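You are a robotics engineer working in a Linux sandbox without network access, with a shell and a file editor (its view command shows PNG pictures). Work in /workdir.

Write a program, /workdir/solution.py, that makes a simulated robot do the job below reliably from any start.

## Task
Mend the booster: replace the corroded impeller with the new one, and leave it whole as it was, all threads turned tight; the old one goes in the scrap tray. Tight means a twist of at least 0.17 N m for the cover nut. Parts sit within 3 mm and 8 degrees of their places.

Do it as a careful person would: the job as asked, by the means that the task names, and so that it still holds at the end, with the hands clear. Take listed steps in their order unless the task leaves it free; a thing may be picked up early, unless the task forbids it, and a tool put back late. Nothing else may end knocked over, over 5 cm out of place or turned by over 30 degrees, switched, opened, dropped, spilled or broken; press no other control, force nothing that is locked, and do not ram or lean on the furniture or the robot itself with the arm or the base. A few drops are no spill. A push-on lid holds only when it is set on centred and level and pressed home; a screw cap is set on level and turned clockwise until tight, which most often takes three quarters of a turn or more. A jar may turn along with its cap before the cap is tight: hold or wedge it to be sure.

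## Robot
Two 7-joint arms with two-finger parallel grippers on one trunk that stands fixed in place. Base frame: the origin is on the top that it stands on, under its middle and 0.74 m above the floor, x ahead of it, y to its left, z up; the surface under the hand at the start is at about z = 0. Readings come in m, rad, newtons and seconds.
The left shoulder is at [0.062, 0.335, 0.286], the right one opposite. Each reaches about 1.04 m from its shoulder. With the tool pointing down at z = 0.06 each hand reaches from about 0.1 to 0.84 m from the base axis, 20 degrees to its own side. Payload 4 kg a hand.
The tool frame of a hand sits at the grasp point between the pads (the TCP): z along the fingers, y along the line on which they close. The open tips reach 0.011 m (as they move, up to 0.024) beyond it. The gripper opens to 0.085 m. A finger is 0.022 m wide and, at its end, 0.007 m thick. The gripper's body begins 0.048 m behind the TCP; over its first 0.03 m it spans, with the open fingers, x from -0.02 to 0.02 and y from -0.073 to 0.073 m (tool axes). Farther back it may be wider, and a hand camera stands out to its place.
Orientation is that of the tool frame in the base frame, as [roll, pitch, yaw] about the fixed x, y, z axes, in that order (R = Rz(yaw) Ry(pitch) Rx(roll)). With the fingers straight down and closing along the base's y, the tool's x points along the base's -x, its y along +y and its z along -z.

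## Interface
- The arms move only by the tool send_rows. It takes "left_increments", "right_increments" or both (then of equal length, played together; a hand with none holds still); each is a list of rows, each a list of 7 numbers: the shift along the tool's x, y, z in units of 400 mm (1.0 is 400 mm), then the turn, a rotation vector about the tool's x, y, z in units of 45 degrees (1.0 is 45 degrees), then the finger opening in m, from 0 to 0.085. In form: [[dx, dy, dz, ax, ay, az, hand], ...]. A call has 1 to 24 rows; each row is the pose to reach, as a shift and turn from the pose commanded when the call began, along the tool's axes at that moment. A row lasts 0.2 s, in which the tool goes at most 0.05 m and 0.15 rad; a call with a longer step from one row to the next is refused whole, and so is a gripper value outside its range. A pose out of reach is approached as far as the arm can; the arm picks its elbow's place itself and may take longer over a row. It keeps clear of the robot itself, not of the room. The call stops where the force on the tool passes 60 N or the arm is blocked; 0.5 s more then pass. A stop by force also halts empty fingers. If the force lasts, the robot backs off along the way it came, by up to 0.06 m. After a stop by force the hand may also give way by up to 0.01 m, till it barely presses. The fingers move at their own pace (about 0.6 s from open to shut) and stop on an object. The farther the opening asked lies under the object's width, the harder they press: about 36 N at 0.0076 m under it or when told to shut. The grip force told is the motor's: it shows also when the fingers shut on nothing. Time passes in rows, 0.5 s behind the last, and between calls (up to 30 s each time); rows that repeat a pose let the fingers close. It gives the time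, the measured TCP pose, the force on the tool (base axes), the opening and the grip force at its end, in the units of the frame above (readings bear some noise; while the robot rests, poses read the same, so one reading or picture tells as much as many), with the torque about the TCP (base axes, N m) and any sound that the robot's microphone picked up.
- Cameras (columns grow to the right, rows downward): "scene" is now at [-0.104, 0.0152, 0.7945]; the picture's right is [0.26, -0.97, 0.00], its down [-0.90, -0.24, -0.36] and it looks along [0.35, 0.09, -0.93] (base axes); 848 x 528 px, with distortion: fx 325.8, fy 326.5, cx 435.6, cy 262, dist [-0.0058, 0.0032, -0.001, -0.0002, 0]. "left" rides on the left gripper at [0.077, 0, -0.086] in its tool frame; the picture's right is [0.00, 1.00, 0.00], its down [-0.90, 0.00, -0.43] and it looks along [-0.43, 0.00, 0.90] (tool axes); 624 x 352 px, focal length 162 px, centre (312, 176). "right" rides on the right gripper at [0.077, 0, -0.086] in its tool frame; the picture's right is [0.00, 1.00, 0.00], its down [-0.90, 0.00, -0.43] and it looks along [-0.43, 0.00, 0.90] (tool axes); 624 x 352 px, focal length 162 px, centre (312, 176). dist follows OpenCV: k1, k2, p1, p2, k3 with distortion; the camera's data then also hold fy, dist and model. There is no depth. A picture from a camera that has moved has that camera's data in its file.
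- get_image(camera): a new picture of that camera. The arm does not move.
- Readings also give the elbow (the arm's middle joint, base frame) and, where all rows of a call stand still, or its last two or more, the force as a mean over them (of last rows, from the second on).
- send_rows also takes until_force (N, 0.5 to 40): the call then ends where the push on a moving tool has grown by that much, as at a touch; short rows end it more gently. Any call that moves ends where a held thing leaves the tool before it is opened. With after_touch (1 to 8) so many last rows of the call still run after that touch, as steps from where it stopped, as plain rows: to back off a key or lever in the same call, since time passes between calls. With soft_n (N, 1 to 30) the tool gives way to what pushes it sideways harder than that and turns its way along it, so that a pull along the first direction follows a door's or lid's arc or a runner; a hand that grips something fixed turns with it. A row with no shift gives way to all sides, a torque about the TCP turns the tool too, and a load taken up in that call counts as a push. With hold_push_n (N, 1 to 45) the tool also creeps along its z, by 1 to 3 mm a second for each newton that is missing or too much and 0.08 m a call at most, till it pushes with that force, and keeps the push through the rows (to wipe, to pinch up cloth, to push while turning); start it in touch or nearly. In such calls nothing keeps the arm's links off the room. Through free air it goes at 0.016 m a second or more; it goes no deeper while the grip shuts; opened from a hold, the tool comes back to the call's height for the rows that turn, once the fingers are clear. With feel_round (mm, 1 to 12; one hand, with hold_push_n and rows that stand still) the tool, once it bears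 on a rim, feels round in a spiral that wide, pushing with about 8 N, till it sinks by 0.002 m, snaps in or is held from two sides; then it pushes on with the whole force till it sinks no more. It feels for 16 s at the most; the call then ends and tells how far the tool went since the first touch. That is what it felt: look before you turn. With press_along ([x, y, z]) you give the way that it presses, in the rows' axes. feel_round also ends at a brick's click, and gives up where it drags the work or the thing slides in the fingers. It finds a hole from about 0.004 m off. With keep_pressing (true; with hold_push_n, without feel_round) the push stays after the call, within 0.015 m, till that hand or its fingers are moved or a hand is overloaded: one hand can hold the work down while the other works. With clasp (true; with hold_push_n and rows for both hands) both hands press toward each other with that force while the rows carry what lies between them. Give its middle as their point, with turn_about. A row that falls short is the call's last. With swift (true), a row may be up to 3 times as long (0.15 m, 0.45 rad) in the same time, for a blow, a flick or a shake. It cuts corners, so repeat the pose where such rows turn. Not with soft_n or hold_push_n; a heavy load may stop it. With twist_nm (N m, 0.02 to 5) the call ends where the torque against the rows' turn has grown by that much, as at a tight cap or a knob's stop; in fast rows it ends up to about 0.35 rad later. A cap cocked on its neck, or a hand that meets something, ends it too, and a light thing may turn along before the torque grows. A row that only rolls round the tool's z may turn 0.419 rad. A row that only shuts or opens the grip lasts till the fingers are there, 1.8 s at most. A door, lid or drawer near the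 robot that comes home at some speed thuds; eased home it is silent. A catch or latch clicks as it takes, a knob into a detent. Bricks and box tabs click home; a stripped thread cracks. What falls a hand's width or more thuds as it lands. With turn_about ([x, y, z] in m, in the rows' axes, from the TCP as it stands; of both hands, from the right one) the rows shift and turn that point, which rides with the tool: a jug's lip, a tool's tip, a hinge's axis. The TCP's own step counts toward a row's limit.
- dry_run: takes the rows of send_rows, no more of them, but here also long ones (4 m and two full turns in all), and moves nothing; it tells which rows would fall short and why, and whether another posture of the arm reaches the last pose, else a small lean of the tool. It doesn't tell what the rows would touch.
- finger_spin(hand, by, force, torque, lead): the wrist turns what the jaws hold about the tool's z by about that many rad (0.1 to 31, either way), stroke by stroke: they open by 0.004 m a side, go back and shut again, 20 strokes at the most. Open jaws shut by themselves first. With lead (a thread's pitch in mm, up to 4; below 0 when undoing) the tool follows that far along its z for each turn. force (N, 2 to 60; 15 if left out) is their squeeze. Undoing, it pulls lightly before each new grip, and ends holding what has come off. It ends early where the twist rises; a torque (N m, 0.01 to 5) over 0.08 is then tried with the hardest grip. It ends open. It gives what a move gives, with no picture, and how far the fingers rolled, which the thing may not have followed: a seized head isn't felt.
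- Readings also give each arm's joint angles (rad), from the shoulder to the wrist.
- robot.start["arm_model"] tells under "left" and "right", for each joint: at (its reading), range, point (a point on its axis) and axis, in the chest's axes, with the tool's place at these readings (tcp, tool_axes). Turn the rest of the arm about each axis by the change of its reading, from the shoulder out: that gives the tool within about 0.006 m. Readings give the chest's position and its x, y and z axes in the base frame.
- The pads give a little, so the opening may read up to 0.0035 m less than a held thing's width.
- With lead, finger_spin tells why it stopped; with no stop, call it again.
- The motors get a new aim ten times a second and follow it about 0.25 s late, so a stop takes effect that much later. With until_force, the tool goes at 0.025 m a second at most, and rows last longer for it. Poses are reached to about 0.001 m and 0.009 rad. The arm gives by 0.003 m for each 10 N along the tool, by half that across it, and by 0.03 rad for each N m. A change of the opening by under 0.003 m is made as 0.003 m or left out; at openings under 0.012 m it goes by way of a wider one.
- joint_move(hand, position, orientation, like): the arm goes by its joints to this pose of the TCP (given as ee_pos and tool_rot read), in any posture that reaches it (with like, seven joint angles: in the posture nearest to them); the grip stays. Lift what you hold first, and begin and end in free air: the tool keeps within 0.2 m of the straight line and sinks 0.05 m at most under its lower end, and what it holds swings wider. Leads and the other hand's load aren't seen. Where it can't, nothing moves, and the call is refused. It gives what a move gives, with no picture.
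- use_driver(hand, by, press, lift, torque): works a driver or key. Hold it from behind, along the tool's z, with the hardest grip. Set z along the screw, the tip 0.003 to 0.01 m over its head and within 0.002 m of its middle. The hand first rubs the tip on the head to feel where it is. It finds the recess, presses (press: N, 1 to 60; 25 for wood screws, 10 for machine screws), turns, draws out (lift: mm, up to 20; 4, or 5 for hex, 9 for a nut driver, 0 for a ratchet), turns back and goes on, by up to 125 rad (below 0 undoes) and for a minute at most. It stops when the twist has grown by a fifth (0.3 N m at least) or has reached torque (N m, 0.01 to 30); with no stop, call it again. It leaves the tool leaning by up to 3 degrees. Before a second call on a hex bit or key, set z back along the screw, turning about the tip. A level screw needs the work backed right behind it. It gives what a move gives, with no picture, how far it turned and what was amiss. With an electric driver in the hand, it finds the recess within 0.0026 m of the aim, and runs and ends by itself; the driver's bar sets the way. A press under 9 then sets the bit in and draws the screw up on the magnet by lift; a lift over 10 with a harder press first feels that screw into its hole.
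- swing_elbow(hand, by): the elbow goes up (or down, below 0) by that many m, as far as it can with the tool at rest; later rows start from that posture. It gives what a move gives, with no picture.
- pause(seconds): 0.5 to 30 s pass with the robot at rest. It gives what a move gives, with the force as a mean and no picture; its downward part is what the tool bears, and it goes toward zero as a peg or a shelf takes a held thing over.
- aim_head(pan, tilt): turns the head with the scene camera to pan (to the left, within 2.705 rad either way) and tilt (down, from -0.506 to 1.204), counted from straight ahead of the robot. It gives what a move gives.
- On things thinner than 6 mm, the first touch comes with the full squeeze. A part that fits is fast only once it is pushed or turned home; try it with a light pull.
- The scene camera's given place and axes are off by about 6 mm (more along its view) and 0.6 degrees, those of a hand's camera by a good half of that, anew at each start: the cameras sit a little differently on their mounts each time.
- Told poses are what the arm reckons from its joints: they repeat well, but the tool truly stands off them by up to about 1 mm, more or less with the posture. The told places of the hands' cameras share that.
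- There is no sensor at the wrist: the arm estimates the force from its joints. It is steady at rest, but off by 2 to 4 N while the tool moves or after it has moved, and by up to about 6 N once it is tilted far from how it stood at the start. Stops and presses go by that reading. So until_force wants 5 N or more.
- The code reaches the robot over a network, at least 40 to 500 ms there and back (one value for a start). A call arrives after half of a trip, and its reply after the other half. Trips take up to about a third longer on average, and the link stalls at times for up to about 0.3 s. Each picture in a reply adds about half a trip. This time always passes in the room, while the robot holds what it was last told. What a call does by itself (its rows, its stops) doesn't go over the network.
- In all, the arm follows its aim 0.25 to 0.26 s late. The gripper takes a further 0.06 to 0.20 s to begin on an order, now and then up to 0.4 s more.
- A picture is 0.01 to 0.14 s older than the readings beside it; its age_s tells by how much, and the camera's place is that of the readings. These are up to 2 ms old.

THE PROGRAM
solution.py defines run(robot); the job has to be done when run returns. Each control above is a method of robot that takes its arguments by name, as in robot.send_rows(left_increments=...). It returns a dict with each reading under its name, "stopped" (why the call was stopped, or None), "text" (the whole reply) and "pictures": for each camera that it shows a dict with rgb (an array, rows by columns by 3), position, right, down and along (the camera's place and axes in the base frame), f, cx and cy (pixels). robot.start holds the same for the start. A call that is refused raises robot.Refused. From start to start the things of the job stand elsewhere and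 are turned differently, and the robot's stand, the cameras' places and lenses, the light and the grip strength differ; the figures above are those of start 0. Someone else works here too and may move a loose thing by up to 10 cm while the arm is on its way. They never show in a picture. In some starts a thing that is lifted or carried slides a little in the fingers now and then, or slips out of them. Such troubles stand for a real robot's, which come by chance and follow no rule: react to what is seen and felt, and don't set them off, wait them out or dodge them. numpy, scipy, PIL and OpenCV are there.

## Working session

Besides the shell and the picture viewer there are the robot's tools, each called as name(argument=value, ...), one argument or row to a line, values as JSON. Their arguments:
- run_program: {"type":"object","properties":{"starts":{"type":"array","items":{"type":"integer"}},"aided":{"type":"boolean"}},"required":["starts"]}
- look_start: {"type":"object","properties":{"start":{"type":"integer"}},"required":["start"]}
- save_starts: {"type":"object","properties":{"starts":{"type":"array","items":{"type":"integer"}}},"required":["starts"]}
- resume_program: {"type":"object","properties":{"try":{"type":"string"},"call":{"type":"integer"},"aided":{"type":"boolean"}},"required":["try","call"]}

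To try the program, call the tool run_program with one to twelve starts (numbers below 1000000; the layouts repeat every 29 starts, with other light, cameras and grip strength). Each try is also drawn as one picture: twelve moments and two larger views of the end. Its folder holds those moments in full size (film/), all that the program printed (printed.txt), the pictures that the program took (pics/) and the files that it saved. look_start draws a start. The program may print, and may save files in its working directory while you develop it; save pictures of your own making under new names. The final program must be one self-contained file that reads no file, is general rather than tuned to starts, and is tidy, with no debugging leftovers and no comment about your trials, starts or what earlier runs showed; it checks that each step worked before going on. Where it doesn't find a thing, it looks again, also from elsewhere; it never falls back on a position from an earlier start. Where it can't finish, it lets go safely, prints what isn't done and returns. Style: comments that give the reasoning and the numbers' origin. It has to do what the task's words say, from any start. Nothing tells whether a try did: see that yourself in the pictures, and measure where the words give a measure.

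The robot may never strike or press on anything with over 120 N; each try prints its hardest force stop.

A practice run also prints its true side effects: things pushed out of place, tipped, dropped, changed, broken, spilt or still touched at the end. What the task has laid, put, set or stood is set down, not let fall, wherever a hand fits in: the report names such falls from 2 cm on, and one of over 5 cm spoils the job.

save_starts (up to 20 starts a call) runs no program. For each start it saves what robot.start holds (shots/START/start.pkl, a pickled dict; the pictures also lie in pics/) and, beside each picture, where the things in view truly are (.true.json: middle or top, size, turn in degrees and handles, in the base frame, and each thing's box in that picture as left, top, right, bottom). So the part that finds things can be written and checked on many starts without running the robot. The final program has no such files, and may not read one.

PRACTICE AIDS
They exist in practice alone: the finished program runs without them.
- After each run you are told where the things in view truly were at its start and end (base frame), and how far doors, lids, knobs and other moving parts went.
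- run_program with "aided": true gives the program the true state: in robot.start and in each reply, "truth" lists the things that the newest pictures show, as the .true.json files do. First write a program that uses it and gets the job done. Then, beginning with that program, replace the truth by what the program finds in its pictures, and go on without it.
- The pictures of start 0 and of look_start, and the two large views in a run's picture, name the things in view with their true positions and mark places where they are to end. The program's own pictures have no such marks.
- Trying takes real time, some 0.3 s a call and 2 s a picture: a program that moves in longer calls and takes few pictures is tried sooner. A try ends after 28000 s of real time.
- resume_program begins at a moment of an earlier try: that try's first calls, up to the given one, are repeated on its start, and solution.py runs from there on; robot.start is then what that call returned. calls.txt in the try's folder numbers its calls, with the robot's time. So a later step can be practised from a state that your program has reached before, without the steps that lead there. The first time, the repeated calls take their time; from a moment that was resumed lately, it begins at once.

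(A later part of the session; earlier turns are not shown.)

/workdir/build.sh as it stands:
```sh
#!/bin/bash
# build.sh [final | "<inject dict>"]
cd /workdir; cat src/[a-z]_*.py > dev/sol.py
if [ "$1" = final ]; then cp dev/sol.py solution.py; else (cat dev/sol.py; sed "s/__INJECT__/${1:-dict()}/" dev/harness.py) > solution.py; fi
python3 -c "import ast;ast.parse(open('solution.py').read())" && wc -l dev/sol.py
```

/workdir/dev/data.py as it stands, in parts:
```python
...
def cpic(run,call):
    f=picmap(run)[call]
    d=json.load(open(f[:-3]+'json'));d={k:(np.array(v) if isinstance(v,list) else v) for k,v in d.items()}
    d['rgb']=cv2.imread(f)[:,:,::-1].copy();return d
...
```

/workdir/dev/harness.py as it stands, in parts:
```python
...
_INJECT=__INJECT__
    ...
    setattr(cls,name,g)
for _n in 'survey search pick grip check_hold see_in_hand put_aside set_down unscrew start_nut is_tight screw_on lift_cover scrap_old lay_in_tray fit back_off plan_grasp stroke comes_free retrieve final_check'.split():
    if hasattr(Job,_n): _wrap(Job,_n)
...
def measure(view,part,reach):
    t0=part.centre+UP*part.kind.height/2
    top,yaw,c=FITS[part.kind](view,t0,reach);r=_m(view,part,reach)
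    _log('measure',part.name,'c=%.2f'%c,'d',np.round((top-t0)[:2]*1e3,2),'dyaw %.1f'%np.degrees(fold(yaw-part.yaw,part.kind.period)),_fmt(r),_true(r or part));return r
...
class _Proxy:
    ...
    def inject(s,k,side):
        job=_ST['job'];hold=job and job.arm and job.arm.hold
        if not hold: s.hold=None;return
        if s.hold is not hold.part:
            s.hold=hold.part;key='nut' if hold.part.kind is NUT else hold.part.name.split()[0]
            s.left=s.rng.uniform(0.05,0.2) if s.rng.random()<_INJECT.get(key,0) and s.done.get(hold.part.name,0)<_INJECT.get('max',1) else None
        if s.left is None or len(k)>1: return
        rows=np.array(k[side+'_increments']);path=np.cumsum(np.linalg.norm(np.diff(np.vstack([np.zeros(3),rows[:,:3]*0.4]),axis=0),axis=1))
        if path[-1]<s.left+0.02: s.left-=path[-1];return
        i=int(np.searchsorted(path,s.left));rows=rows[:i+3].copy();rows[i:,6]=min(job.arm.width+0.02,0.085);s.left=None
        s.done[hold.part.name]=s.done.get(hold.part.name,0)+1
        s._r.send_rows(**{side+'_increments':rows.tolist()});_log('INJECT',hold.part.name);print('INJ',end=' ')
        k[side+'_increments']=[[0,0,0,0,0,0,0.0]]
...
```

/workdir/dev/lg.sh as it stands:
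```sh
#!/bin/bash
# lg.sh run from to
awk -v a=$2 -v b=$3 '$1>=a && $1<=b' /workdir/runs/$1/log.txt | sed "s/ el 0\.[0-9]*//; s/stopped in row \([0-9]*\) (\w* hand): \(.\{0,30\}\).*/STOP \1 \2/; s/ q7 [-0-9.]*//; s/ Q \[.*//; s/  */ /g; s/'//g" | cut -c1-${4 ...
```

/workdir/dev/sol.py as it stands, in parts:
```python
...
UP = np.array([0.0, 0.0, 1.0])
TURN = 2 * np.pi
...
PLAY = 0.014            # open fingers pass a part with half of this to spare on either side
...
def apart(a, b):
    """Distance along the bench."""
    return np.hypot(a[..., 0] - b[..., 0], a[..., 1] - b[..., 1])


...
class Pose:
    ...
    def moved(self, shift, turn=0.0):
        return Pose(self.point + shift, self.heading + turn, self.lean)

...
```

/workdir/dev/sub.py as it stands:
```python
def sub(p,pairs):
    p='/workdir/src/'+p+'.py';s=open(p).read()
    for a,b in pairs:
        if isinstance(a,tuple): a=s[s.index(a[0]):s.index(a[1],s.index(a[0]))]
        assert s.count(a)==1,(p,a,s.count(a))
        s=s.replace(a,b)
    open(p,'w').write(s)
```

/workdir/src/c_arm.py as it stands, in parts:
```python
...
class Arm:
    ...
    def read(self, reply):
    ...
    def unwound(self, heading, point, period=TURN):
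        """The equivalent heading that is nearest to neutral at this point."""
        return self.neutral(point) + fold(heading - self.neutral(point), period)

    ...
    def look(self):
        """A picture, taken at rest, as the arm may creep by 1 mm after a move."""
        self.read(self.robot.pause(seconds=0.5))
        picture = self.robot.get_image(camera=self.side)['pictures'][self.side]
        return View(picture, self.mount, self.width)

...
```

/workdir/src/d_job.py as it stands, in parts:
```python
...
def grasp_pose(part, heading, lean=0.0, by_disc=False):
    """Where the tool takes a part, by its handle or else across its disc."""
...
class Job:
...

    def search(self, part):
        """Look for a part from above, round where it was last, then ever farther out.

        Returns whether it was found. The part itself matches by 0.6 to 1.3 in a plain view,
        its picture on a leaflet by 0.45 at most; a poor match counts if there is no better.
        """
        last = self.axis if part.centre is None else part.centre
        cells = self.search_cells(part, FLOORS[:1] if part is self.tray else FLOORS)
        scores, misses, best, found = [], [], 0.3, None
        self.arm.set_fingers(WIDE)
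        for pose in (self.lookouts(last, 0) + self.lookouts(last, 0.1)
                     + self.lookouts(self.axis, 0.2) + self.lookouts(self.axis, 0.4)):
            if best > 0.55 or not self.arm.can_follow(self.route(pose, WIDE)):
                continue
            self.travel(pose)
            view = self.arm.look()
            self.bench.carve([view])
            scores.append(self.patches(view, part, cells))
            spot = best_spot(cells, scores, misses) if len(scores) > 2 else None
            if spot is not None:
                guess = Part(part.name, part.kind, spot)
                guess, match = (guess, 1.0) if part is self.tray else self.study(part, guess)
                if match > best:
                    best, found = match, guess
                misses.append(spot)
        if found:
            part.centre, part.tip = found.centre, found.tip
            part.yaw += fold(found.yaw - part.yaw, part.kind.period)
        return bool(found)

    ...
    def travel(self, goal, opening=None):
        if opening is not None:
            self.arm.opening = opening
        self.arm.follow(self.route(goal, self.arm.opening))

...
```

```bash
cd /workdir && cat > dev/t21.py <<'E'
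import re,glob,sys,numpy as np
vals=[];fails=[];tries=[]
for f in sorted(glob.glob('runs/02[456]_start*/log.txt')):
    L=open(f).read().split('\n');i=0
    while i<len(L):
        if '> is_tight' in L[i]:
            j=i+1;T=[]
            while '< is_tight' not in L[j] and '!!' not in L[j]:
                m=re.search(r'Tz (\S+) w (\S+)',L[j])
                if m:T.append(float(m.group(1)))
                j+=1
            sh=[round(T[k]-T[k+1],2) for k in range(0,len(T)-1,2)]
            (vals if 'True' in L[j] else fails).append((f.split('/')[1],sh,T[-2:]))
            i=j
        i+=1
print(len(vals),len(fails))
last=np.array([v[1][-1] for v in vals]);print(np.percentile(last,[0,5,25,50,75,100]));print(np.bincount([len(v[1]) for v in vals]))
print([v for v in vals if len(v[1])>2][:12]);print(fails[:10])
E
python3 dev/t21.py; grep -c "" runs/026_start84/log.txt; dev/lg.sh 026_start84 178 600 150 | grep -v " go \| pic \|plan_grasp" | head -90
```

```text
90 7
[0.24   0.25   0.27   0.34   0.3775 0.5   ]
[ 0 37 22 10  8  7  5  1]
[('024_start59', [0.17, 0.22, 0.32], [0.34, 0.02]), ('024_start60', [0.02, 0.07, 0.34], [0.36, 0.02]), ('024_start61', [0.18, 0.06, 0.17, 0.35], [0.43, 0.08]), ('024_start62', [0.2, 0.16, 0.04, 0.17, 0.34], [0.25, -0.09]), ('024_start62', [0.1, 0.17, 0.45], [0.34, -0.11]), ('024_start64', [-0.12, 0.15, 0.09, 0.11, 0.25], [0.25, 0.0]), ('024_start66', [0.22, 0.15, 0.07, 0.12, 0.26], [0.45, 0.19]), ('024_start66', [0.2, 0.12, -0.06, 0.19, 0.35], [0.43, 0.08]), ('024_start66', [0.11, 0.06, 0.2, 0.28], [0.52, 0.24]), ('024_start67', [0.08, 0.22, 0.39], [0.31, -0.08]), ('024_start68', [0.23, 0.19, 0.12, 0.04, 0.26], [0.27, 0.01]), ('024_start69', [0.12, 0.17, 0.34], [0.34, 0.0])]
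[('024_start59', [0.0, 0.01, 0.03, 0.0, -0.01, -0.01, 0.03, 0.01, 0.01, -0.03], [-0.13, -0.1]), ('024_start62', [-0.02, 0.04, 0.02, 0.02, -0.03, 0.07, -0.02, 0.11, 0.16, -0.05], [-0.17, -0.12]), ('024_start65', [-0.01, 0.0, 0.0, 0.02, 0.02, 0.01, 0.02, 0.0, 0.0, 0.01], [0.1, 0.09]), ('024_start68', [0.01, 0.0, 0.01, 0.0, -0.04, 0.01, 0.01, 0.01, 0.04, 0.04], [-0.09, -0.13]), ('024_start68', [0.02, 0.02, 0.0, 0.02, -0.11, 0.01, 0.01, 0.03, 0.0, 0.02], [0.01, -0.01]), ('026_start85', [-0.02, 0.03, 0.03, -0.01, -0.01, 0.0, 0.03, -0.02, 0.02, -0.01], [-0.11, -0.1]), ('026_start86', [-0.1, -0.05, 0.0, 0.0, 0.03, -0.03, 0.04, 0.01, -0.06, -0.01], [0.05, 0.06])]
837
 178 403.8 !! lift_cover Astray the cover slipped out of the hand
 178 403.8 > back_off
 179 404.8 > park
 181 413.0 > retrieve <cover [ 0.2502 -0.0298 0.0155] 180.1>
 181 413.0 > search <cover [ 0.2502 -0.0298 0.0155] 180.1>
 194 425.6 > study <cover [ 0.2502 -0.0298 0.0155] 180.1> <cover [ 0.2461 -0.034 0.1255] 0.0>
 211 449.4 fit_lie 4 (<cover [ 0.2491 -0.0273 0.1608] 54.3 axis [-0.27 -0.08 0.96]>,0.504) base 0.1286 TRUE d=[-0.6 2.7 -5.2] yaw -90.0 tilt 0 8.0s
 211 449.4 < study (<cover [ 0.2491 -0.0273 0.1608] 54.3 axis [-0.27 -0.08 0.96]>,0.504) 
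 216 464.4 > study <cover [ 0.2502 -0.0298 0.0155] 180.1> <cover [ 0.2741 -0.03 0.1655] 0.0>
 233 487.1 fit_lie 4 (<cover [ 0.2504 -0.0332 0.156 ] 60.1 axis [ 0.1 -0.22 0.97]>,0.400) base 0.1250 TRUE d=[ 0.7 -3.2 -10. ] yaw -90.0 tilt 0 8.2s
 233 487.1 < study (<cover [ 0.2504 -0.0332 0.156 ] 60.1 axis [ 0.1 -0.22 0.97]>,0.400) 
 238 502.5 > study <cover [ 0.2502 -0.0298 0.0155] 180.1> <cover [ 0.2541 -0.01 0.1255] 0.0>
 255 525.6 fit_lie 4 (<cover [ 0.2472 -0.03 0.1573] 59.9 axis [-0.19 -0.03 0.98]>,0.507) base 0.1295 TRUE d=[-2.5 0. -8.7] yaw -90.0 tilt 0 8.4s
 255 525.6 < study (<cover [ 0.2472 -0.03 0.1573] 59.9 axis [-0.19 -0.03 0.98]>,0.507) 
 260 541.5 > study <cover [ 0.2502 -0.0298 0.0155] 180.1> <cover [ 0.2621 -0.054 0.1255] 0.0>
 276 563.6 fit_lie 4 (<cover [ 0.2496 -0.0379 0.1549] 55.0 axis [ 0.06 -0.37 0.93]>,0.525) base 0.1165 TRUE d=[ -0.1 -7.9 -11.1] yaw -90.0 tilt 0 7.6s
 276 563.6 < study (<cover [ 0.2496 -0.0379 0.1549] 55.0 axis [ 0.06 -0.37 0.93]>,0.525) 
 281 578.8 > study <cover [ 0.2502 -0.0298 0.0155] 180.1> <cover [ 0.2821 -0.006 0.1655] 0.0>
 297 600.7 fit_lie 4 (<cover [ 0.2459 -0.0312 0.1573] 61.4 axis [-0.21 -0.03 0.98]>,0.393) base 0.1282 TRUE d=[-3.8 -1.2 -8.7] yaw -90.0 tilt 0 8.2s
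 297 600.7 < study (<cover [ 0.2459 -0.0312 0.1573] 61.4 axis [-0.21 -0.03 0.98]>,0.393) 
 301 614.3 > study <cover [ 0.2502 -0.0298 0.0155] 180.1> <cover [ 0.2261 -0.01 0.1655] 0.0>
 318 638.2 fit_lie 4 (<cover [ 0.2505 -0.0323 0.1581] 59.5 axis [ 0.07 -0.17 0.98]>,0.395) base 0.1311 TRUE d=[ 0.8 -2.3 -7.9] yaw -90.0 tilt 0 8.4s
 318 638.2 < study (<cover [ 0.2505 -0.0323 0.1581] 59.5 axis [ 0.07 -0.17 0.98]>,0.395) 
 322 652.2 > study <cover [ 0.2502 -0.0298 0.0155] 180.1> <cover [0.2621 0.014 0.1655] 0.0>
 339 675.8 fit_lie 4 (<cover [ 0.2497 -0.0376 0.1557] 56.5 axis [ 0.07 -0.32 0.95]>,0.399) base 0.1203 TRUE d=[ 0. -7.6 -10.3] yaw -90.0 tilt 0 8.8s
 339 675.8 < study (<cover [ 0.2497 -0.0376 0.1557] 56.5 axis [ 0.07 -0.32 0.95]>,0.399) 
 344 691.4 > study <cover [ 0.2502 -0.0298 0.0155] 180.1> <cover [ 0.2981 -0.038 0.1655] 0.0>
 360 715.2 fit_lie 4 (<cover [ 0.2489 -0.0255 0.1539] 58.9 axis [-0.06 0.2 0.98]>,0.394) base 0.1289 TRUE d=[ -0.8 4.5 -12.1] yaw -90.0 tilt 0 8.9s
 360 715.2 < study (<cover [ 0.2489 -0.0255 0.1539] 58.9 axis [-0.06 0.2 0.98]>,0.394) 
 365 731.0 > study <cover [ 0.2502 -0.0298 0.0155] 180.1> <cover [ 0.2341 -0.058 0.1255] 0.0>
 382 754.1 fit_lie 4 (<cover [ 0.2408 -0.0248 0.1552] 48.4 axis [-0.3 -0.05 0.95]>,0.541) base 0.1217 TRUE d=[ -8.9 5.2 -10.8] yaw -90.0 tilt 0 8.4s
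 382 754.1 < study (<cover [ 0.2408 -0.0248 0.1552] 48.4 axis [-0.3 -0.05 0.95]>,0.541) 
 387 769.9 > study <cover [ 0.2502 -0.0298 0.0155] 180.1> <cover [0.2341 0.014 0.1655] 0.0>
 403 791.9 fit_lie 4 (<cover [ 0.2509 -0.0335 0.1572] 179.6 axis [ 0.09 -0.23 0.97]>,0.414) base 0.1261 TRUE d=[ 1.2 -3.5 -8.8] yaw -90.0 tilt 0 8.9s
 403 791.9 < study (<cover [ 0.2509 -0.0335 0.1572] 179.6 axis [ 0.09 -0.23 0.97]>,0.414) 
 407 805.8 > study <cover [ 0.2502 -0.0298 0.0155] 180.1> <cover [0.4661 0.066 0.0155] 0.0>
 422 831.5 fit_lie 3 (<cover [0.4336 0.0611 0.0485] 155.4 axis [-0.93 -0.38 -0.05]>,0.119) base 0.0000 TRUE d=[ 183.9 91.1 -117.5] yaw -90.0 tilt 0 7.
 422 831.5 < study (<cover [0.4336 0.0611 0.0485] 155.4 axis [-0.93 -0.38 -0.05]>,0.119) 
 422 831.5 < search True 
 423 831.5 dry right hand would fall short: row 11, 12, 13, 14, 15, 16 (row 11: joint 6, 7 at its end (1 is at the shoulder); short by 0.004 m and 0.8
 424 831.5 dry right hand would fall short: row 11, 12, 13, 14, 15, 16 (row 11: joint 6, 7 at its end (1 is at the shoulder); short by 0.004 m and 0.8
 425 831.5 dry right hand would fall short: row 11, 12, 13, 14, 15, 16 (row 11: joint 6, 7 at its end (1 is at the shoulder); short by 0.003 m and 0.7
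 427 846.1 > grip <cover [ 0.2408 -0.0248 0.1552] 168.4 axis [-0.3 -0.05 0.95]> ([ 0.238 -0.025 0.182] h0.17 l0.00) 0.032
 432 853.6 > put_aside
 432 853.6 > set_down .. ..
 438 867.3 < set_down True 
 438 867.3 > search <cover [ 0.4903 -0.2501 0.0155] 130.0>
 451 879.6 > study <cover [ 0.4903 -0.2501 0.0155] 130.0> <cover [ 0.4981 -0.254 0.0155] 0.0>
 469 903.2 fit_lie 4 (<cover [ 0.4996 -0.2552 0.0155] 19.0 axis [-0. 0. 1.]>,0.934) base 0.0000 TRUE d=[-0.5 -0.2 -0.5] yaw -131.0 tilt 0 9.7s
 469 903.2 < study (<cover [ 0.4996 -0.2552 0.0155] 19.0 axis [-0. 0. 1.]>,0.934) 
 469 903.2 < search True 
 470 903.2 > lift_cover
 470 903.2 > scrap_old
 474 921.5 measure corroded impeller c=0.89 d [0.3 0.44] dyaw -0.7 <corroded impeller [ 0.2504 -0.0295 0.153 ] 359.4> TRUE d=[0.4 0.5 0. ] yaw -90.0 t
 474 921.5 > grip <corroded impeller [ 0.2501 -0.03 0.153 ] 360.1> ([ 0.25 -0.03 0.177] h1.57 l0.00) 0.021
 479 929.2 > lay_in_tray
 483 932.5 > spot_again <scrap tray [0.2581 0.174 0.014 ] 0.0> ..
 483 932.5 < spot_again True <scrap tray [0.2609 0.1705 0.014 ] 0.0>TRUE d=[ 0.9 0.5 -0. ] yaw -90.0 tilt 0
 483 932.5 > set_down .. ..
 488 941.8 < set_down True 
 492 943.6 > spot_again <corroded impeller [0.2614 0.1706 0.0155] 338.4> ..
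 492 943.6 < spot_again True <corroded impeller [0.2622 0.174 0.0155] 338.4>TRUE d=[ 1.2 4. -0.5] yaw -112.0 tilt 0
 492 943.6 > fit <new impeller [ 0.2581 -0.166 0.0115] 0.0>
 492 943.6 > pick <new impeller [ 0.2581 -0.166 0.0115] 0.0>
 497 951.0 > spot_again <new impeller [ 0.2581 -0.166 0.0115] 0.0> ..
 497 951.0 < spot_again True <new impeller [ 0.2608 -0.1716 0.0115] 0.0>TRUE d=[ 4.8 -2.6 -0.5] yaw -18.0 tilt 0
 497 951.0 measure new impeller c=1.17 d [-4.65 2.48] dyaw -18.7 <new impeller [ 0.2561 -0.1691 0.0115] -18.7> TRUE d=[ 0.1 -0.1 -0.5] yaw -18.0 tilt 
 497 951.0 > grip <new impeller [ 0.2561 -0.1691 0.0115] -18.7> ([ 0.259 -0.171 0.035] h-0.52 l-0.20) 0.021
 502 959.4 > put_aside
 502 959.4 > set_down .. ..
 508 970.8 < set_down True 
 508 970.8 > pick <new impeller [ 0.5498 -0.0907 0.0115] -2.4>
 512 973.1 > spot_again <new impeller [ 0.5498 -0.0907 0.0115] -2.4> ..
 512 973.1 < spot_again True <new impeller [ 0.554 -0.0925 0.0115] -2.4>TRUE d=[ 4. -1.5 -0.5] yaw -2.0 tilt 0
 512 973.1 measure new impeller c=1.07 d [-3.65 1.77] dyaw 0.3 <new impeller [ 0.5504 -0.0908 0.0115] -2.1> TRUE d=[ 0.4 0.2 -0.5] yaw -2.0 tilt 0
 512 973.1 > grip <new impeller [ 0.5504 -0.0908 0.0115] -2.1> ([ 0.55 -0.091 0.036] h-0.52 l0.00) 0.021
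 515 979.8 > see_in_hand 0.004 inf
 517 979.8 measure new impeller c=1.85 d [ 0.02 -0.02] dyaw 1.3 <new impeller [ 0.5501 -0.0912 0.0115] -0.8> TRUE d=[ 0.1 -0.2 -0.5] yaw -2.0 tilt 0
 517 979.8 < see_in_hand <new impeller [ 0.5501 -0.0912 0.0115] -0.8> 
 519 988.0 > check_hold
 519 988.0 > see_in_hand 0.001 0.050
 521 988.0 measure new impeller c=1.50 d [0.03 0.27] dyaw 0.4 <new impeller [ 0.2499 -0.0294 0.2033] 90.4> TRUE d=[-0.1 -0.4 -0.7] yaw 89.0 tilt 0
 521 988.0 < see_in_hand <new impeller [ 0.2499 -0.0294 0.2033] 90.4> 
 525 994.9 > fit <cover [ 0.4996 -0.2552 0.0155] 139.0>
 525 994.9 > pick <cover [ 0.4996 -0.2552 0.0155] 139.0>
 529 999.7 > spot_again <cover [ 0.4996 -0.2552 0.0155] 139.0> ..
 529 999.7 < spot_again True <cover [ 0.5027 -0.2583 0.0155] 139.0>TRUE d=[ 2.6 -3.3 -0.5] yaw -131.0 tilt 0
 529 999.7 measure cover c=0.56 d [-3.18 3.04] dyaw 0.1 <cover [ 0.4995 -0.2553 0.0155] 139.1> TRUE d=[-0.6 -0.2 -0.5] yaw -131.0 tilt 0
 529 999.7 > grip <cover [ 0.4995 -0.2553 0.0155] 139.1> ([ 0.499 -0.255 0.043] h-0.71 l0.00) 0.032
 532 1007.5 > see_in_hand 0.004 inf
```

```bash
cd /workdir && cat dev/sub.py && cp -r src dev/src_026 && python3 - <<'E'
import sys;sys.path.insert(0,'dev')
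from sub import sub
sub('d_job',[('''        last = self.axis if part.centre is None else part.centre
        cells = self.search_cells''','''        if self.fell_back(part):
            return True
        last = self.axis if part.centre is None else part.centre
        cells = self.search_cells'''),
('''    def search(self, part):
''','''    def see_in_seat(self, part):
        """The part as a look from just above its seat shows it, or None if it is not in it."""
        seat = self.seats[part]
        # With one ear opposite the camera all three of the cover's holes show past the fingers.
        heading = self.arm.unwound(seat.yaw + TURN / 2, self.axis, part.kind.period)
        self.travel(grasp_pose(seat, heading).moved(UP * 0.035), part.kind.width + PLAY)
        seen = measure(self.arm.look(), seat, 0.003)
        # Were it 4 mm higher, the slanting view would shift it by 2 mm.
        return seen if seen and apart(seen.centre, seat.centre) < 0.002 else None

    def fell_back(self, part):
        """Whether the cover or an impeller, lost right over its seat, has dropped into it."""
        over_seat = part in self.seats and part.centre is not None and apart(part.centre, self.axis) < 0.01
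        seen = over_seat and self.arm is self.worker and self.see_in_seat(part)
        if seen:
            part.centre, part.yaw, part.tip = seen.centre, seen.yaw, seen.tip
        return bool(seen)

    def search(self, part):
''')])
h=open('dev/harness.py').read()
h=h.replace("s.left=s.rng.uniform(0.05,0.2) if","s.left=s.rng.uniform(*_INJECT.get('span',(0.05,0.2))) if")
h=h.replace("if path[-1]<s.left+0.02:","if path[-1]<s.left+_INJECT.get('tail',0.02):")
h=h.replace("retrieve final_check","retrieve final_check fell_back")
open('dev/harness.py','w').write(h)
E
./build.sh "dict(cover=1,corroded=1,nut=0.4,max=1,span=(0.004,0.028),tail=0.0,seed=2)"
```

```text
def sub(p,pairs):
    p='/workdir/src/'+p+'.py';s=open(p).read()
    for a,b in pairs:
        if isinstance(a,tuple): a=s[s.index(a[0]):s.index(a[1],s.index(a[0]))]
        assert s.count(a)==1,(p,a,s.count(a))
        s=s.replace(a,b)
    open(p,'w').write(s)
1543 dev/sol.py
```

run_program(
  starts=[87,88,89,90],
  aided=true,
)

```text
start 87: the program ran to its end; ended at 1920 s after 954 calls; force stops 0; side effects: none; picture: runs/027_start87/film.png
truly, at the start (base frame, m): new impeller middle [0.057, -0.104, 0.012], turned 173.0 degrees; pump cover middle [0.189, -0.08, 0.166], turned -90.0 degrees; cover nut middle [0.227, -0.127, 0.167], turned -90.0 degrees; cover nut middle [0.227, -0.033, 0.167], turned -90.0 degrees; cover nut middle [0.146, -0.08, 0.167], turned -90.0 degrees; booster scrap top [0.21, 0.12, 0.004], turned -90.0 degrees; leaflet middle [0.511, 0.07, 0.133], turned -99.0 degrees; thumb nut middle [0.346, -0.392, 0.008], turned -90.0 degrees; thumb nut middle [0.289, -0.392, 0.008], turned -90.0 degrees; thumb nut middle [0.232, -0.392, 0.008], turned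 -90.0 degrees; scrap tray middle [0.21, 0.12, 0.014], turned -90.0 degrees; green slat middle [0.323, -0.535, 0.033], turned -90.0 degrees; white slat middle [0.365, -0.535, 0.033], turned -90.0 degrees
truly, at the end (base frame, m): new impeller middle [0.2, -0.08, 0.153], turned -180.0 degrees; pump cover middle [0.19, -0.08, 0.166], turned -90.0 degrees; cover nut middle [0.227, -0.127, 0.167], turned 79.0 degrees; cover nut middle [0.227, -0.033, 0.167], turned -46.0 degrees; cover nut middle [0.146, -0.08, 0.167], turned 123.0 degrees; corroded impeller middle [0.211, 0.122, 0.016], turned -78.0 degrees; booster scrap top [0.21, 0.12, 0.004], turned -90.0 degrees; white slat middle [0.365, -0.535, 0.033], turned -90.0 degrees; green slat middle [0.323, -0.535, 0.033], turned -90.0 degrees; thumb nut middle [0.346, -0.392, 0.008], turned -90.0 degrees; white slat middle [0.281, -0.535, 0.033], turned -90.0 degrees; thumb nut middle [0.289, -0.392, 0.008], turned -90.0 degrees; white slat middle [0.239, -0.535, 0.033], turned -90.0 degrees; thumb nut middle [0.232, -0.392, 0.008], turned -90.0 degrees
INJ 121 second nut slipped out of the hand; INJ 341 cover slipped out of the hand; 542 cover slipped out of the hand; INJ 587 corroded impeller slipped out of the hand; 613 new impeller lies where the hand cannot get at it; The booster is mended.
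clock 1919.6

start 88: the program ran to its end; ended at 1576 s after 775 calls; force stops 0; side effects: none; picture: runs/027_start88/film.png
truly, at the start (base frame, m): new impeller middle [0.167, -0.202, 0.012], turned -44.0 degrees; pump cover middle [0.239, -0.08, 0.166], turned -90.0 degrees; cover nut middle [0.277, -0.127, 0.167], turned -90.0 degrees; cover nut middle [0.277, -0.033, 0.167], turned -90.0 degrees; cover nut middle [0.196, -0.08, 0.167], turned -90.0 degrees; booster scrap top [0.26, 0.12, 0.004], turned -90.0 degrees; leaflet middle [0.524, 0.064, 0.133], turned -83.0 degrees; thumb nut middle [0.339, -0.392, 0.008], turned -90.0 degrees; thumb nut middle [0.396, -0.392, 0.008], turned -90.0 degrees; thumb nut middle [0.282, -0.392, 0.008], turned -90.0 degrees; thumb nut middle [0.225, -0.392, 0.008], turned -90.0 degrees; white slat middle [0.331, -0.535, 0.033], turned -90.0 degrees; green slat middle [0.373, -0.535, 0.033], turned -90.0 degrees; white slat middle [0.289, -0.535, 0.033], turned -90.0 degrees; white slat middle [0.415, -0.535, 0.033], turned -90.0 degrees; green slat middle [0.247, -0.535, 0.033], turned -90.0 degrees
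truly, at the end (base frame, m): new impeller middle [0.25, -0.08, 0.153], turned 1.0 degrees; pump cover middle [0.24, -0.08, 0.166], turned -90.0 degrees; cover nut middle [0.277, -0.127, 0.167], turned 123.0 degrees; cover nut middle [0.277, -0.033, 0.167], turned 116.0 degrees; cover nut middle [0.196, -0.08, 0.167], turned 51.0 degrees; corroded impeller middle [0.258, 0.119, 0.016], turned -83.0 degrees; booster scrap top [0.26, 0.12, 0.004], turned -90.0 degrees; white slat middle [0.415, -0.535, 0.033], turned -90.0 degrees; green slat middle [0.373, -0.535, 0.033], turned -90.0 degrees; white slat middle [0.331, -0.535, 0.033], turned -90.0 degrees; thumb nut middle [0.396, -0.392, 0.008], turned -90.0 degrees; white slat middle [0.289, -0.535, 0.033], turned -90.0 degrees; thumb nut middle [0.339, -0.392, 0.008], turned -90.0 degrees; green slat middle [0.247, -0.535, 0.033], turned -90.0 degrees; thumb nut middle [0.282, -0.392, 0.008], turned -90.0 degrees; slat board middle [0.31, -0.535, 0.009], turned -90.0 degrees
INJ 180 cover slipped out of the hand; INJ 464 corroded impeller slipped out of the hand; 494 new impeller does not stand where it was seen; INJ 692 third nut slipped out of the hand; The booster is mended.
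clock 1576.0

start 89: the program ran to its end; ended at 1562 s after 766 calls; force stops 0; side effects: none; picture: runs/027_start89/film.png
truly, at the start (base frame, m): new impeller middle [0.309, -0.196, 0.012], turned -3.0 degrees; pump cover middle [0.239, -0.03, 0.166], turned -90.0 degrees; cover nut middle [0.277, -0.077, 0.167], turned -90.0 degrees; cover nut middle [0.277, 0.017, 0.167], turned -90.0 degrees; cover nut middle [0.196, -0.03, 0.167], turned -90.0 degrees; booster scrap top [0.26, 0.17, 0.004], turned -90.0 degrees; leaflet middle [0.485, 0.202, 0.133], turned -96.0 degrees; scrap tray middle [0.26, 0.17, 0.014], turned -90.0 degrees
truly, at the end (base frame, m): new impeller middle [0.25, -0.03, 0.153], turned 1.0 degrees; pump cover middle [0.24, -0.03, 0.166], turned -90.0 degrees; cover nut middle [0.277, -0.077, 0.167], turned 175.0 degrees; cover nut middle [0.277, 0.017, 0.167], turned 122.0 degrees; cover nut middle [0.196, -0.03, 0.167], turned 98.0 degrees; corroded impeller middle [0.26, 0.173, 0.016], turned -81.0 degrees; booster scrap top [0.26, 0.17, 0.004], turned -90.0 degrees; green slat middle [0.373, -0.485, 0.033], turned -90.0 degrees; white slat middle [0.415, -0.485, 0.033], turned -90.0 degrees; white slat middle [0.331, -0.485, 0.033], turned -90.0 degrees; white slat middle [0.289, -0.485, 0.033], turned -90.0 degrees; green slat middle [0.247, -0.485, 0.033], turned -90.0 degrees; leaflet middle [0.485, 0.202, 0.133], turned -96.0 degrees; thumb nut middle [0.396, -0.342, 0.008], turned -90.0 degrees; slat board middle [0.31, -0.485, 0.009], turned -90.0 degrees; thumb nut middle [0.339, -0.342, 0.008], turned -90.0 degrees
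INJ 179 cover slipped out of the hand; INJ 478 corroded impeller slipped out of the hand; INJ 592 second nut slipped out of the hand; INJ 683 third nut slipped out of the hand; The booster is mended.
clock 1561.9

start 90: the program ran to its end; ended at 1878 s after 1043 calls; force stops 3, the hardest at 60 N; side effects: none; picture: runs/027_start90/film.png
truly, at the start (base frame, m): new impeller middle [0.269, -0.274, 0.012], turned -157.0 degrees; pump cover middle [0.239, -0.03, 0.166], turned -90.0 degrees; cover nut middle [0.277, -0.077, 0.167], turned -90.0 degrees; cover nut middle [0.277, 0.017, 0.167], turned -90.0 degrees; cover nut middle [0.196, -0.03, 0.167], turned -90.0 degrees; booster scrap top [0.26, 0.17, 0.004], turned -90.0 degrees; leaflet middle [0.489, 0.126, 0.133], turned -101.0 degrees; scrap tray middle [0.26, 0.17, 0.014], turned -90.0 degrees
truly, at the end (base frame, m): new impeller middle [0.25, -0.03, 0.153], turned 180.0 degrees; pump cover middle [0.24, -0.03, 0.166], turned -90.0 degrees; cover nut middle [0.277, -0.077, 0.167], turned 97.0 degrees; cover nut middle [0.277, 0.017, 0.167], turned 94.0 degrees; cover nut middle [0.196, -0.03, 0.167], turned 126.0 degrees; corroded impeller middle [0.261, 0.172, 0.016], turned -82.0 degrees; booster scrap top [0.26, 0.17, 0.004], turned -90.0 degrees; green slat middle [0.373, -0.485, 0.033], turned -90.0 degrees; white slat middle [0.415, -0.485, 0.033], turned -90.0 degrees; white slat middle [0.331, -0.485, 0.033], turned -90.0 degrees; white slat middle [0.289, -0.485, 0.033], turned -90.0 degrees; green slat middle [0.247, -0.485, 0.033], turned -90.0 degrees; thumb nut middle [0.396, -0.342, 0.008], turned -90.0 degrees; slat board middle [0.31, -0.485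, 0.009], turned -90.0 degrees; thumb nut middle [0.339, -0.342, 0.008], turned -90.0 degrees; white slat middle [0.205, -0.485, 0.033], turned -90.0 degrees
INJ 222 third nut slipped out of the hand; 263 third nut slipped out of the hand; 305 third nut slipped out of the hand; 345 arm was stopped on its way; 347 third nut slipped out of the hand; 388 arm was stopped on its way; 390 third nut slipped out of the hand; 431 arm was stopped on its way; 433 third nut slipped out of the hand; INJ 515 cover slipped out of the hand; INJ 822 corroded impeller slipped out of the hand; The booster is mended.
clock 1877.7
```

```bash
cd /workdir; dev/lg.sh 027_start90 214 266 190 | grep -v " pic \|plan_grasp" | head -70; dev/lg.sh 027_start90 338 348 220; dev/lg.sh 027_start90 425 480 170 | grep -v " pic \|plan_grasp\| go "
```

```text
 214 414.7 go r 8 [0.2765 0.0166 0.194 ] h0.475 F [-0.3, 1.3, -0.2] Tz -0.05 w 0.0388 0.1 
 215 417.8 go r 8 [0.2771 0.0169 0.1945] h-2.999 F [-3.9, 1.4, -1.4] Tz -0.02 w 0.0244 43.0 
 215 417.8 > comes_free
 216 418.6 go r 1 [0.2772 0.0169 0.1945] h-2.999 F [-3.8, 3.1, -8.0] Tz -0.01 w 0.0244 43.2 
 217 419.3 go r 1 [0.2772 0.0169 0.1945] h-2.999 F [-3.8, 1.7, -1.4] Tz -0.01 w 0.0244 42.6 
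 217 419.3 < comes_free False 
 218 422.2 go r 8 [0.277 0.0172 0.1946] h0.473 F [0.2, 0.5, -1.6] Tz 0.03 w 0.0384 0.0 
 219 425.1 go r 8 [0.2775 0.017 0.1948] h-3.009 F [-2.3, 1.1, 2.2] Tz -0.04 w 0.0248 42.7 
 219 425.1 > comes_free
 220 425.8 go r 1 [0.2776 0.0168 0.1988] h-3.011 F [-0.9, 2.3, -0.1] Tz -0.09 w 0.0248 42.8 
 220 425.8 < comes_free True 
 220 425.8 > put_aside
 220 425.8 > set_down .. ..
 222 425.8 INJECT third nut
 222 428.7 go r 1 [0.2774 0.0166 0.2674] h-3.009 F [-1.3, -0.3, -0.7] Tz -0.03 w 0.0 31.3 
 222 428.7 !! set_down Astray the third nut slipped out of the hand
 222 428.7 > back_off
 223 429.9 go r 1 [0.2773 0.0165 0.2676] h-3.009 F [-1.3, 0.3, -0.2] Tz -0.03 w 0.014 0.2 
 223 429.9 > park
 224 434.8 go r 21 [ 0.4245 -0.2456 0.4252] h1.166 F [-1.0, 2.2, -1.7] Tz 0.04 w 0.014 0.1 
 225 437.6 go r 11 [ 0.3909 -0.4343 0.4262] h-0.298 F [-1.3, 1.8, -0.6] Tz 0.02 w 0.014 0.0 
 226 440.4 go r 0 [ 0.3924 -0.435 0.4256] h-0.295 F [-0.4, 0.9, -0.8] Tz 0.08 w 0.014 0.0 {jm: 1}
 226 440.4 > retrieve <third nut [0.2774 0.0166 0.009 ] 0.1>
 226 440.4 > search <third nut [0.2774 0.0166 0.009 ] 0.1>
 226 440.4 > fell_back <third nut [0.2774 0.0166 0.009 ] 0.1>
 226 440.4 < fell_back False 
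 227 441.8 go r 1 [ 0.3924 -0.435 0.4254] h-0.295 F [-0.4, 1.1, -0.7] Tz 0.08 w 0.0853 0.1 
 229 446.1 go r 18 [0.2764 0.0166 0.3404] h1.018 F [-0.9, 1.0, 0.6] Tz 0.09 w 0.0853 0.0 
 233 449.9 go r 7 [ 0.328 -0.0696 0.3397] h0.794 F [-1.6, 0.4, 0.9] Tz -0.16 w 0.0853 0.2 
 237 453.9 go r 7 [0.3779 0.016 0.3401] h0.836 F [-0.9, 2.8, -0.2] Tz 0.18 w 0.0853 0.0 
 239 453.9 > study <third nut [0.2774 0.0166 0.009 ] 0.1> <third nut [0.2661 0.018 0.159 ] 0.0>
 241 460.6 go r 21 [0.2224 0.0182 0.3593] h-3.136 F [0.0, 1.7, 0.1] Tz -0.06 w 0.0853 0.1 
 242 461.9 go r 4 [0.2216 0.0174 0.2515] h-3.138 F [-1.3, 0.1, 0.8] Tz 0.12 w 0.0853 0.0 
 246 467.2 go r 17 [0.2577 0.0616 0.2506] h1.747 F [0.7, 1.5, 0.8] Tz -0.01 w 0.0853 0.0 
 250 472.3 go r 16 [0.2854 0.0247 0.2592] h0.351 F [-3.0, 1.1, -0.2] Tz 0.16 w 0.0853 0.1 
 254 476.4 go r 11 [0.283 0.0077 0.2591] h-0.548 F [-0.5, 0.7, 0.5] Tz 0.2 w 0.0853 0.2 
 256 476.4 fit_lie 4 (<third nut [0.2774 0.0173 0.1731] -13.1 axis [-0.03 -0.07 1. ]>,1.104) base 0.1636 TRUE d=[0.4 0.3 0.1] yaw -2.0 tilt 0 2.6s
 256 476.4 < study (<third nut [0.2774 0.0173 0.1731] -13.1 axis [-0.03 -0.07 1. ]>,1.104) 
 256 476.4 < search True 
 258 484.4 go r 17 [0.2773 0.0168 0.2549] h1.133 F [-0.4, 1.3, 0.2] Tz 0.02 w 0.0452 0.1 
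 258 484.4 > grip <third nut [0.2774 0.0173 0.1731] -13.1 axis [-0.03 -0.07 1. ]> ([0.277 0.017 0.195] h1.13 l0.00) 0.025
 259 485.1 go r 1 [0.2772 0.017 0.2551] h1.131 F [-0.3, 1.2, 0.2] Tz 0.03 w 0.0452 0.1 
 260 488.7 go r 15 [0.2763 0.0174 0.1947] h1.133 F [-1.5, 0.3, 1.0] Tz 0.26 w 0.0452 0.1 {until_force: 10}
 261 489.9 go r 1 [0.2767 0.0171 0.1949] h1.131 F [0.0, -0.1, 1.0] Tz 0.25 w 0.0248 42.5 
 261 489.9 > put_aside
 261 489.9 > set_down .. ..
 263 491.4 go r 21 [0.2761 0.0165 0.2546] h1.133 F [-0.4, 0.9, -2.3] Tz -0.05 w 0.0 35.1 STOP 4 the held thing left the tool; 
 263 491.4 !! set_down Astray the third nut slipped out of the hand
 263 491.4 > back_off
 264 492.5 go r 1 [0.2766 0.0166 0.2548] h1.131 F [-0.1, 0.6, -2.3] Tz -0.02 w 0.014 0.0 
 264 492.5 > park
 265 496.9 go r 18 [ 0.3926 -0.4348 0.4255] h-0.295 F [-0.6, 1.2, -0.3] Tz -0.01 w 0.014 0.1 
 266 497.9 go r 0 [ 0.3926 -0.4346 0.4255] h-0.293 F [-0.3, 1.4, -0.3] Tz -0.02 w 0.014 0.1 {jm: 1}
 266 497.9 > retrieve <third nut [0.2763 0.017 0.009 ] -13.0 axis [-0.03 -0.07 1. ]>
 266 497.9 > search <third nut [0.2763 0.017 0.009 ] -13.0 axis [-0.03 -0.07 1. ]>
 266 497.9 > fell_back <third nut [0.2763 0.017 0.009 ] -13.0 axis [-0.03 -0.07 1. ]>
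 266 497.9 < fell_back False 
 338 593.1 pic right
 338 593.1 fit_lie 4 (<third nut [0.2776 0.0174 0.1732] -34.3 axis [-0.04 -0.07 1. ]>,1.109) base 0.1638 TRUE d=[0.6 0.4 0.2] yaw -5.0 tilt 0 2.7s
 338 593.1 < study (<third nut [0.2776 0.0174 0.1732] -34.3 axis [-0.04 -0.07 1. ]>,1.109) 
 338 593.1 < search True 
 338 593.1 > plan_grasp <third nut [0.2776 0.0174 0.1732] -34.3 axis [-0.04 -0.07 1. ]>
 339 593.1 < plan_grasp (([0.277 0.017 0.195] h1.01 l0.00),0.025) 
 340 601.0 go r 16 [0.2767 0.017 0.2558] h1.012 F [-1.4, 2.1, 0.4] Tz -0.03 w 0.0452 0.0 
 340 601.0 > grip <third nut [0.2776 0.0174 0.1732] -34.3 axis [-0.04 -0.07 1. ]> ([0.277 0.017 0.195] h1.01 l0.00) 0.025
 341 601.7 go r 1 [0.2775 0.0171 0.2558] h1.010 F [-1.9, 2.1, 0.7] Tz -0.05 w 0.0452 0.0 
 342 605.5 go r 16 [0.2774 0.017 0.1952] h1.010 F [-0.1, -0.4, -0.5] Tz 0.11 w 0.0452 0.1 {until_force: 10}
 343 606.7 go r 1 [0.2771 0.0172 0.1951] h1.012 F [-1.9, 0.8, 0.0] Tz 0.13 w 0.0248 42.6 
 343 606.7 > put_aside
 343 606.7 > set_down .. ..
 345 608.1 go r 21 [0.2764 0.0157 0.2028] h1.010 F [-1.4, 1.2, -1.0] Tz -0.07 w 0.0244 42.5 stops so far: 1, the hardest at 60 N STOP 3 the force on the tool passed i
 345 608.1 !! set_down Trouble the arm was stopped on its way
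 345 608.1 > back_off
 345 608.1 > put_aside
 345 608.1 > set_down .. ..
 347 609.7 go r 21 [0.2759 0.0152 0.2531] h1.010 F [-0.4, 2.3, -0.8] Tz -0.03 w 0.0 34.3 stops so far: 1, the hardest at 60 N STOP 3 the held thing left the tool; 
 347 609.7 !! set_down Astray the third nut slipped out of the hand
 347 609.7 > back_off
 348 610.7 go r 1 [0.2761 0.0151 0.2531] h1.010 F [-0.2, 2.6, -0.7] Tz -0.04 w 0.014 0.1 stops so far: 1, the hardest at 60 N
 348 610.7 > park
 425 725.1 > grip <third nut [0.2773 0.0178 0.1735] -59.0 axis [-0.03 -0.09 1. ]> ([0.277 0.017 0.195] h1.25 l0.00) 0.025
 429 731.4 > put_aside
 429 731.4 > set_down .. ..
 431 733.0 !! set_down Trouble the arm was stopped on its way
 431 733.0 > back_off
 431 733.0 > put_aside
 431 733.0 > set_down .. ..
 433 734.4 !! set_down Astray the third nut slipped out of the hand
 433 734.4 > back_off
 434 735.4 > park
 436 742.1 > retrieve <third nut [0.2773 0.0159 0.009 ] -58.9 axis [-0.03 -0.09 1. ]>
 436 742.1 > search <third nut [0.2773 0.0159 0.009 ] -58.9 axis [-0.03 -0.09 1. ]>
 436 742.1 > fell_back <third nut [0.2773 0.0159 0.009 ] -58.9 axis [-0.03 -0.09 1. ]>
 436 742.1 < fell_back False 
 449 755.8 > study <third nut [0.2773 0.0159 0.009 ] -58.9 axis [-0.03 -0.09 1. ]> <third nut [0.2661 0.018 0.159 ] 0.0>
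 466 778.8 fit_lie 4 (<third nut [0.2775 0.0173 0.1732] -0.5 axis [-0.04 -0.07 1. ]>,1.101) base 0.1638 TRUE d=[0.5 0.3 0.2] yaw -3.0 tilt 0 3.3s
 466 778.8 < study (<third nut [0.2775 0.0173 0.1732] -0.5 axis [-0.04 -0.07 1. ]>,1.101) 
 466 778.8 < search True 
 468 787.5 > grip <third nut [0.2775 0.0173 0.1732] -0.5 axis [-0.04 -0.07 1. ]> ([0.277 0.017 0.195] h1.09 l0.00) 0.025
 471 793.2 > put_aside
 471 793.2 > set_down .. ..
 477 804.9 < set_down True 
 477 804.9 > search <third nut [ 0.4498 -0.2095 0.009 ] -44.9>
 477 804.9 > fell_back <third nut [ 0.4498 -0.2095 0.009 ] -44.9>
 477 804.9 < fell_back False 
```

```bash
cd /workdir && for s in 87 88 89 90; do echo == $s; grep -A6 "> fell_back" runs/027_start$s/log.txt | grep "measure\|< fell_back" | grep -v False | cut -c1-200; done; dev/lg.sh 027_start88 178 200 190 | grep -v " pic \|plan_grasp"
```

```text
== 87
 349  720.7    measure cover c=0.00 d [0.82 5.33] dyaw -19.5 None TRUE d=[-1.5  0.2 -0.5] yaw -90.0 tilt 0
 594 1183.0    measure corroded impeller c=0.99 d [0.39 0.72] dyaw -1.5 <corroded impeller [ 0.1996 -0.0791  0.153 ] 358.2> TRUE d=[-0.4  0.9  0. ] yaw -90.0 tilt 0
 594 1183.0   < fell_back True 
== 88
 186  446.0    measure cover c=0.00 d [-1.06 -1.5 ] dyaw -17.1 None TRUE d=[-0.   0.1 -0.5] yaw -90.0 tilt 0
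 471  967.0    measure corroded impeller c=1.18 d [0.08 0.32] dyaw -0.1 <corroded impeller [ 0.2497 -0.0796  0.153 ] 359.9> TRUE d=[-0.3  0.4  0. ] yaw -90.0 tilt 0
 471  967.0   < fell_back True 
== 89
 185  427.9    measure cover c=0.00 d [-4.41  4.39] dyaw -12.9 None TRUE d=[ 0.1 -1.  -0.5] yaw -90.0 tilt 0
 485  999.5    measure corroded impeller c=1.07 d [-0.03  0.38] dyaw 0.3 <corroded impeller [ 0.2498 -0.0296  0.153 ] 360.7> TRUE d=[-0.2  0.4  0. ] yaw -90.0 tilt 0
 485  999.5   < fell_back True 
== 90
 521  871.1    measure cover c=0.24 d [ 0.09 -2.16] dyaw -0.4 None TRUE d=[ 0.4 -0.  -0.5] yaw -90.0 tilt 0
 829 1410.7    measure corroded impeller c=1.04 d [-0.62  0.18] dyaw -0.1 <corroded impeller [ 0.2495 -0.0298  0.153 ] 359.8> TRUE d=[-0.5  0.2  0. ] yaw -91.0 tilt 0
 829 1410.7   < fell_back True 
 178 427.4 go r 9 [ 0.2497 -0.0799 0.1935] h0.000 F [0.7, -1.4, 0.8] Tz -0.01 w 0.0455 0.2 {until_force: 10}
 179 429.1 go r 1 [ 0.2498 -0.0798 0.1933] h0.000 F [0.4, -1.5, 3.1] Tz -0.08 w 0.034 36.8 
 180 429.1 INJECT cover
 180 432.2 go r 1 [ 0.2499 -0.0803 0.2233] h0.000 F [-0.7, -1.5, -1.4] Tz -0.06 w 0.0 29.7 
 180 432.2 !! lift_cover Astray the cover slipped out of the hand
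 180 432.2 > back_off
 181 433.4 go r 1 [ 0.2499 -0.0803 0.2233] h0.000 F [-0.9, -1.7, -1.2] Tz -0.05 w 0.0141 0.0 
 181 433.4 > park
 182 437.4 go r 16 [ 0.3946 -0.4281 0.4267] h-0.295 F [1.1, 0.8, 0.3] Tz -0.05 w 0.0141 0.0 
 183 441.8 go r 0 [ 0.3948 -0.4284 0.4256] h-0.290 F [0.7, -0.9, -0.3] Tz 0.03 w 0.0141 0.1 {jm: 1}
 183 441.8 > retrieve <cover [ 0.2498 -0.0803 0.0155] 180.0>
 183 441.8 > search <cover [ 0.2498 -0.0803 0.0155] 180.0>
 183 441.8 > fell_back <cover [ 0.2498 -0.0803 0.0155] 180.0>
 184 446.0 go r 18 [ 0.2504 -0.0797 0.2278] h-0.002 F [0.5, -1.5, 1.5] Tz -0.11 w 0.0459 0.1 
 186 446.0 measure cover c=0.00 d [-1.06 -1.5 ] dyaw -17.1 None TRUE d=[-0. 0.1 -0.5] yaw -90.0 tilt 0
 186 446.0 < fell_back False 
 187 448.7 go r 1 [ 0.2505 -0.0799 0.2279] h-0.002 F [0.3, -1.8, 1.3] Tz -0.03 w 0.0847 0.0 
 189 452.1 go r 13 [ 0.2506 -0.0801 0.34 ] h0.929 F [1.8, -0.2, -0.2] Tz 0.05 w 0.0847 0.1 
 193 456.2 go r 7 [ 0.2998 -0.1673 0.34 ] h0.602 F [-0.7, -1.0, -2.1] Tz -0.08 w 0.0847 0.1 
 197 460.2 go r 7 [ 0.3491 -0.0801 0.3396] h0.714 F [0.4, -1.6, 1.4] Tz -0.09 w 0.0847 0.1 
 199 460.2 > study <cover [ 0.2498 -0.0803 0.0155] 180.0> <cover [ 0.2457 -0.0839 0.1255] 0.0>
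```

```bash
cd /workdir && ls runs/027_start88/pics | head -30 | tr '\n' ' '; python3 - <<'E'
import cv2,glob,numpy as np
ims=[]
for r,n in (('027_start87',349),('027_start88',186),('027_start89',185),('027_start90',521)):
    f=glob.glob(f'runs/{r}/pics/*{n}_*.png');print(f)
    if f: ims.append(cv2.resize(cv2.imread(f[0])[40:260,180:440],None,fx=2.4,fy=2.4,interpolation=cv2.INTER_CUBIC))
if len(ims)==4: cv2.imwrite('v/a.png',np.vstack([np.hstack(ims[:2]),np.hstack(ims[2:])]))
E
cat dev/t18.py | head -30
```

```text
000_left.json 000_left.png 000_right.json 000_right.png 000_scene.json 000_scene.png 012_right.json 012_right.png 016_right.json 016_right.png 020_right.json 020_right.png 023_right.json 023_right.png 027_right.json 027_right.png 032_right.json 032_right.png 035_right.json 035_right.png 039_right.json 039_right.png 043_right.json 043_right.png 046_right.json 046_right.png 225_right.json 225_right.png 230_right.json 230_right.png []
[]
[]
[]
from lie import *
import re
ims=[]
for a in sys.argv[1:]:
    run,ns=a.split(':')
    L=open('/workdir/runs/%s/log.txt'%run).read().split('\n')
    for n in map(int,ns.split(',')):
        v=View(cpic(run,n),mount(run));im=v.picture['rgb'][110:290,232:392,::-1]
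        ims.append(cv2.resize(np.clip(im*1.2,0,255).astype(np.uint8),None,fx=2,fy=2,interpolation=cv2.INTER_CUBIC))
while len(ims)%4: ims.append(ims[0]*0)
cv2.imwrite('/workdir/v/a.png',np.vstack([np.hstack(ims[i:i+4]) for i in range(0,len(ims),4)]))
```

```bash
cd /workdir && cat dev/lie.py | head -40; cd dev && python3 - <<'E'
from lie import *
ims=[]
for r,n in (('027_start87',349),('027_start88',186),('027_start89',185),('027_start90',521)):
    im=cpic(r,n)['rgb'][...,::-1]
    ims.append(cv2.resize(im[40:260,180:440],None,fx=2.2,fy=2.2,interpolation=cv2.INTER_CUBIC))
cv2.imwrite('../v/a.png',np.vstack([np.hstack(ims[:2]),np.hstack(ims[2:])]))
E
```

```text
import sys;sys.path.insert(0,'/workdir/dev')
from data import *;from sol import *
np.set_printoptions(precision=3,suppress=True,linewidth=200)
def kind_of(n): return NUT if 'nut' in n else COVER if 'cover' in n else NEW_IMPELLER if 'new' in n else OLD_IMPELLER
def mk(d): return Part(d['name'],kind_of(d['name']),d['centre'],d['yaw'],d['tip'])
def cases(*runs):
    for r in runs:
        for d in sorted(glob.glob('/workdir/runs/%s*'%r)):
            if not os.path.exists(d+'/lie.pkl'): continue
            run=os.path.basename(d);T=dict(pickle.load(open(d+'/truths.pkl','rb')));seen=[]
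            for e in pickle.load(open(d+'/lie.pkl','rb')):
                p=mk(e['part']);nm='cover nut' if p.kind is NUT else 'pump cover' if p.kind is COVER else p.name
                ts=[t for c in e['calls'] for t in (T[c] or []) if t['name']==nm]
                t=min(ts,key=lambda t:np.linalg.norm(np.array(t['centre'])-p.centre)) if ts else None
                key=(nm,tuple(np.round(p.centre/0.012)),t and (t['yaw'],t.get('tilt')))
                if key in seen: continue
                seen.append(key)
                yield run,e,p,[mk(o) for o in e['others']],t,lambda e=e,run=run:[View(cpic(run,c),e['mount'],w) for c,w in zip(e['calls'],e['widths'])]
def crop(v,c,half,size=130,rims=None):
    px=v.project(c);h=half/np.linalg.norm(c-v.position)*v.focal[0];z=size/(2*h)
    M=np.array([[z,0,size/2-z*px[0]],[0,z,size/2-z*px[1]]]);im=cv2.warpAffine(v.picture['rgb'][...,::-1],M,(size,size),flags=cv2.INTER_CUBIC)
    im=np.clip(im*1.3,0,255).astype(np.uint8)
    if rims is not None:
        for r in rims: cv2.polylines(im,[cv2.convexHull(((v.project(r)-px)*z+size/2).astype(np.int32))],True,(255,0,255),1)
    return im
if __name__=='__main__':
    for run,e,p,o,t,views in cases(*sys.argv[1:]): print(run,e['n'],p.name,p.centre,len(e['calls']),t and (t['centre'],t['yaw'],t.get('tilt')),t and t.get('size'))
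```

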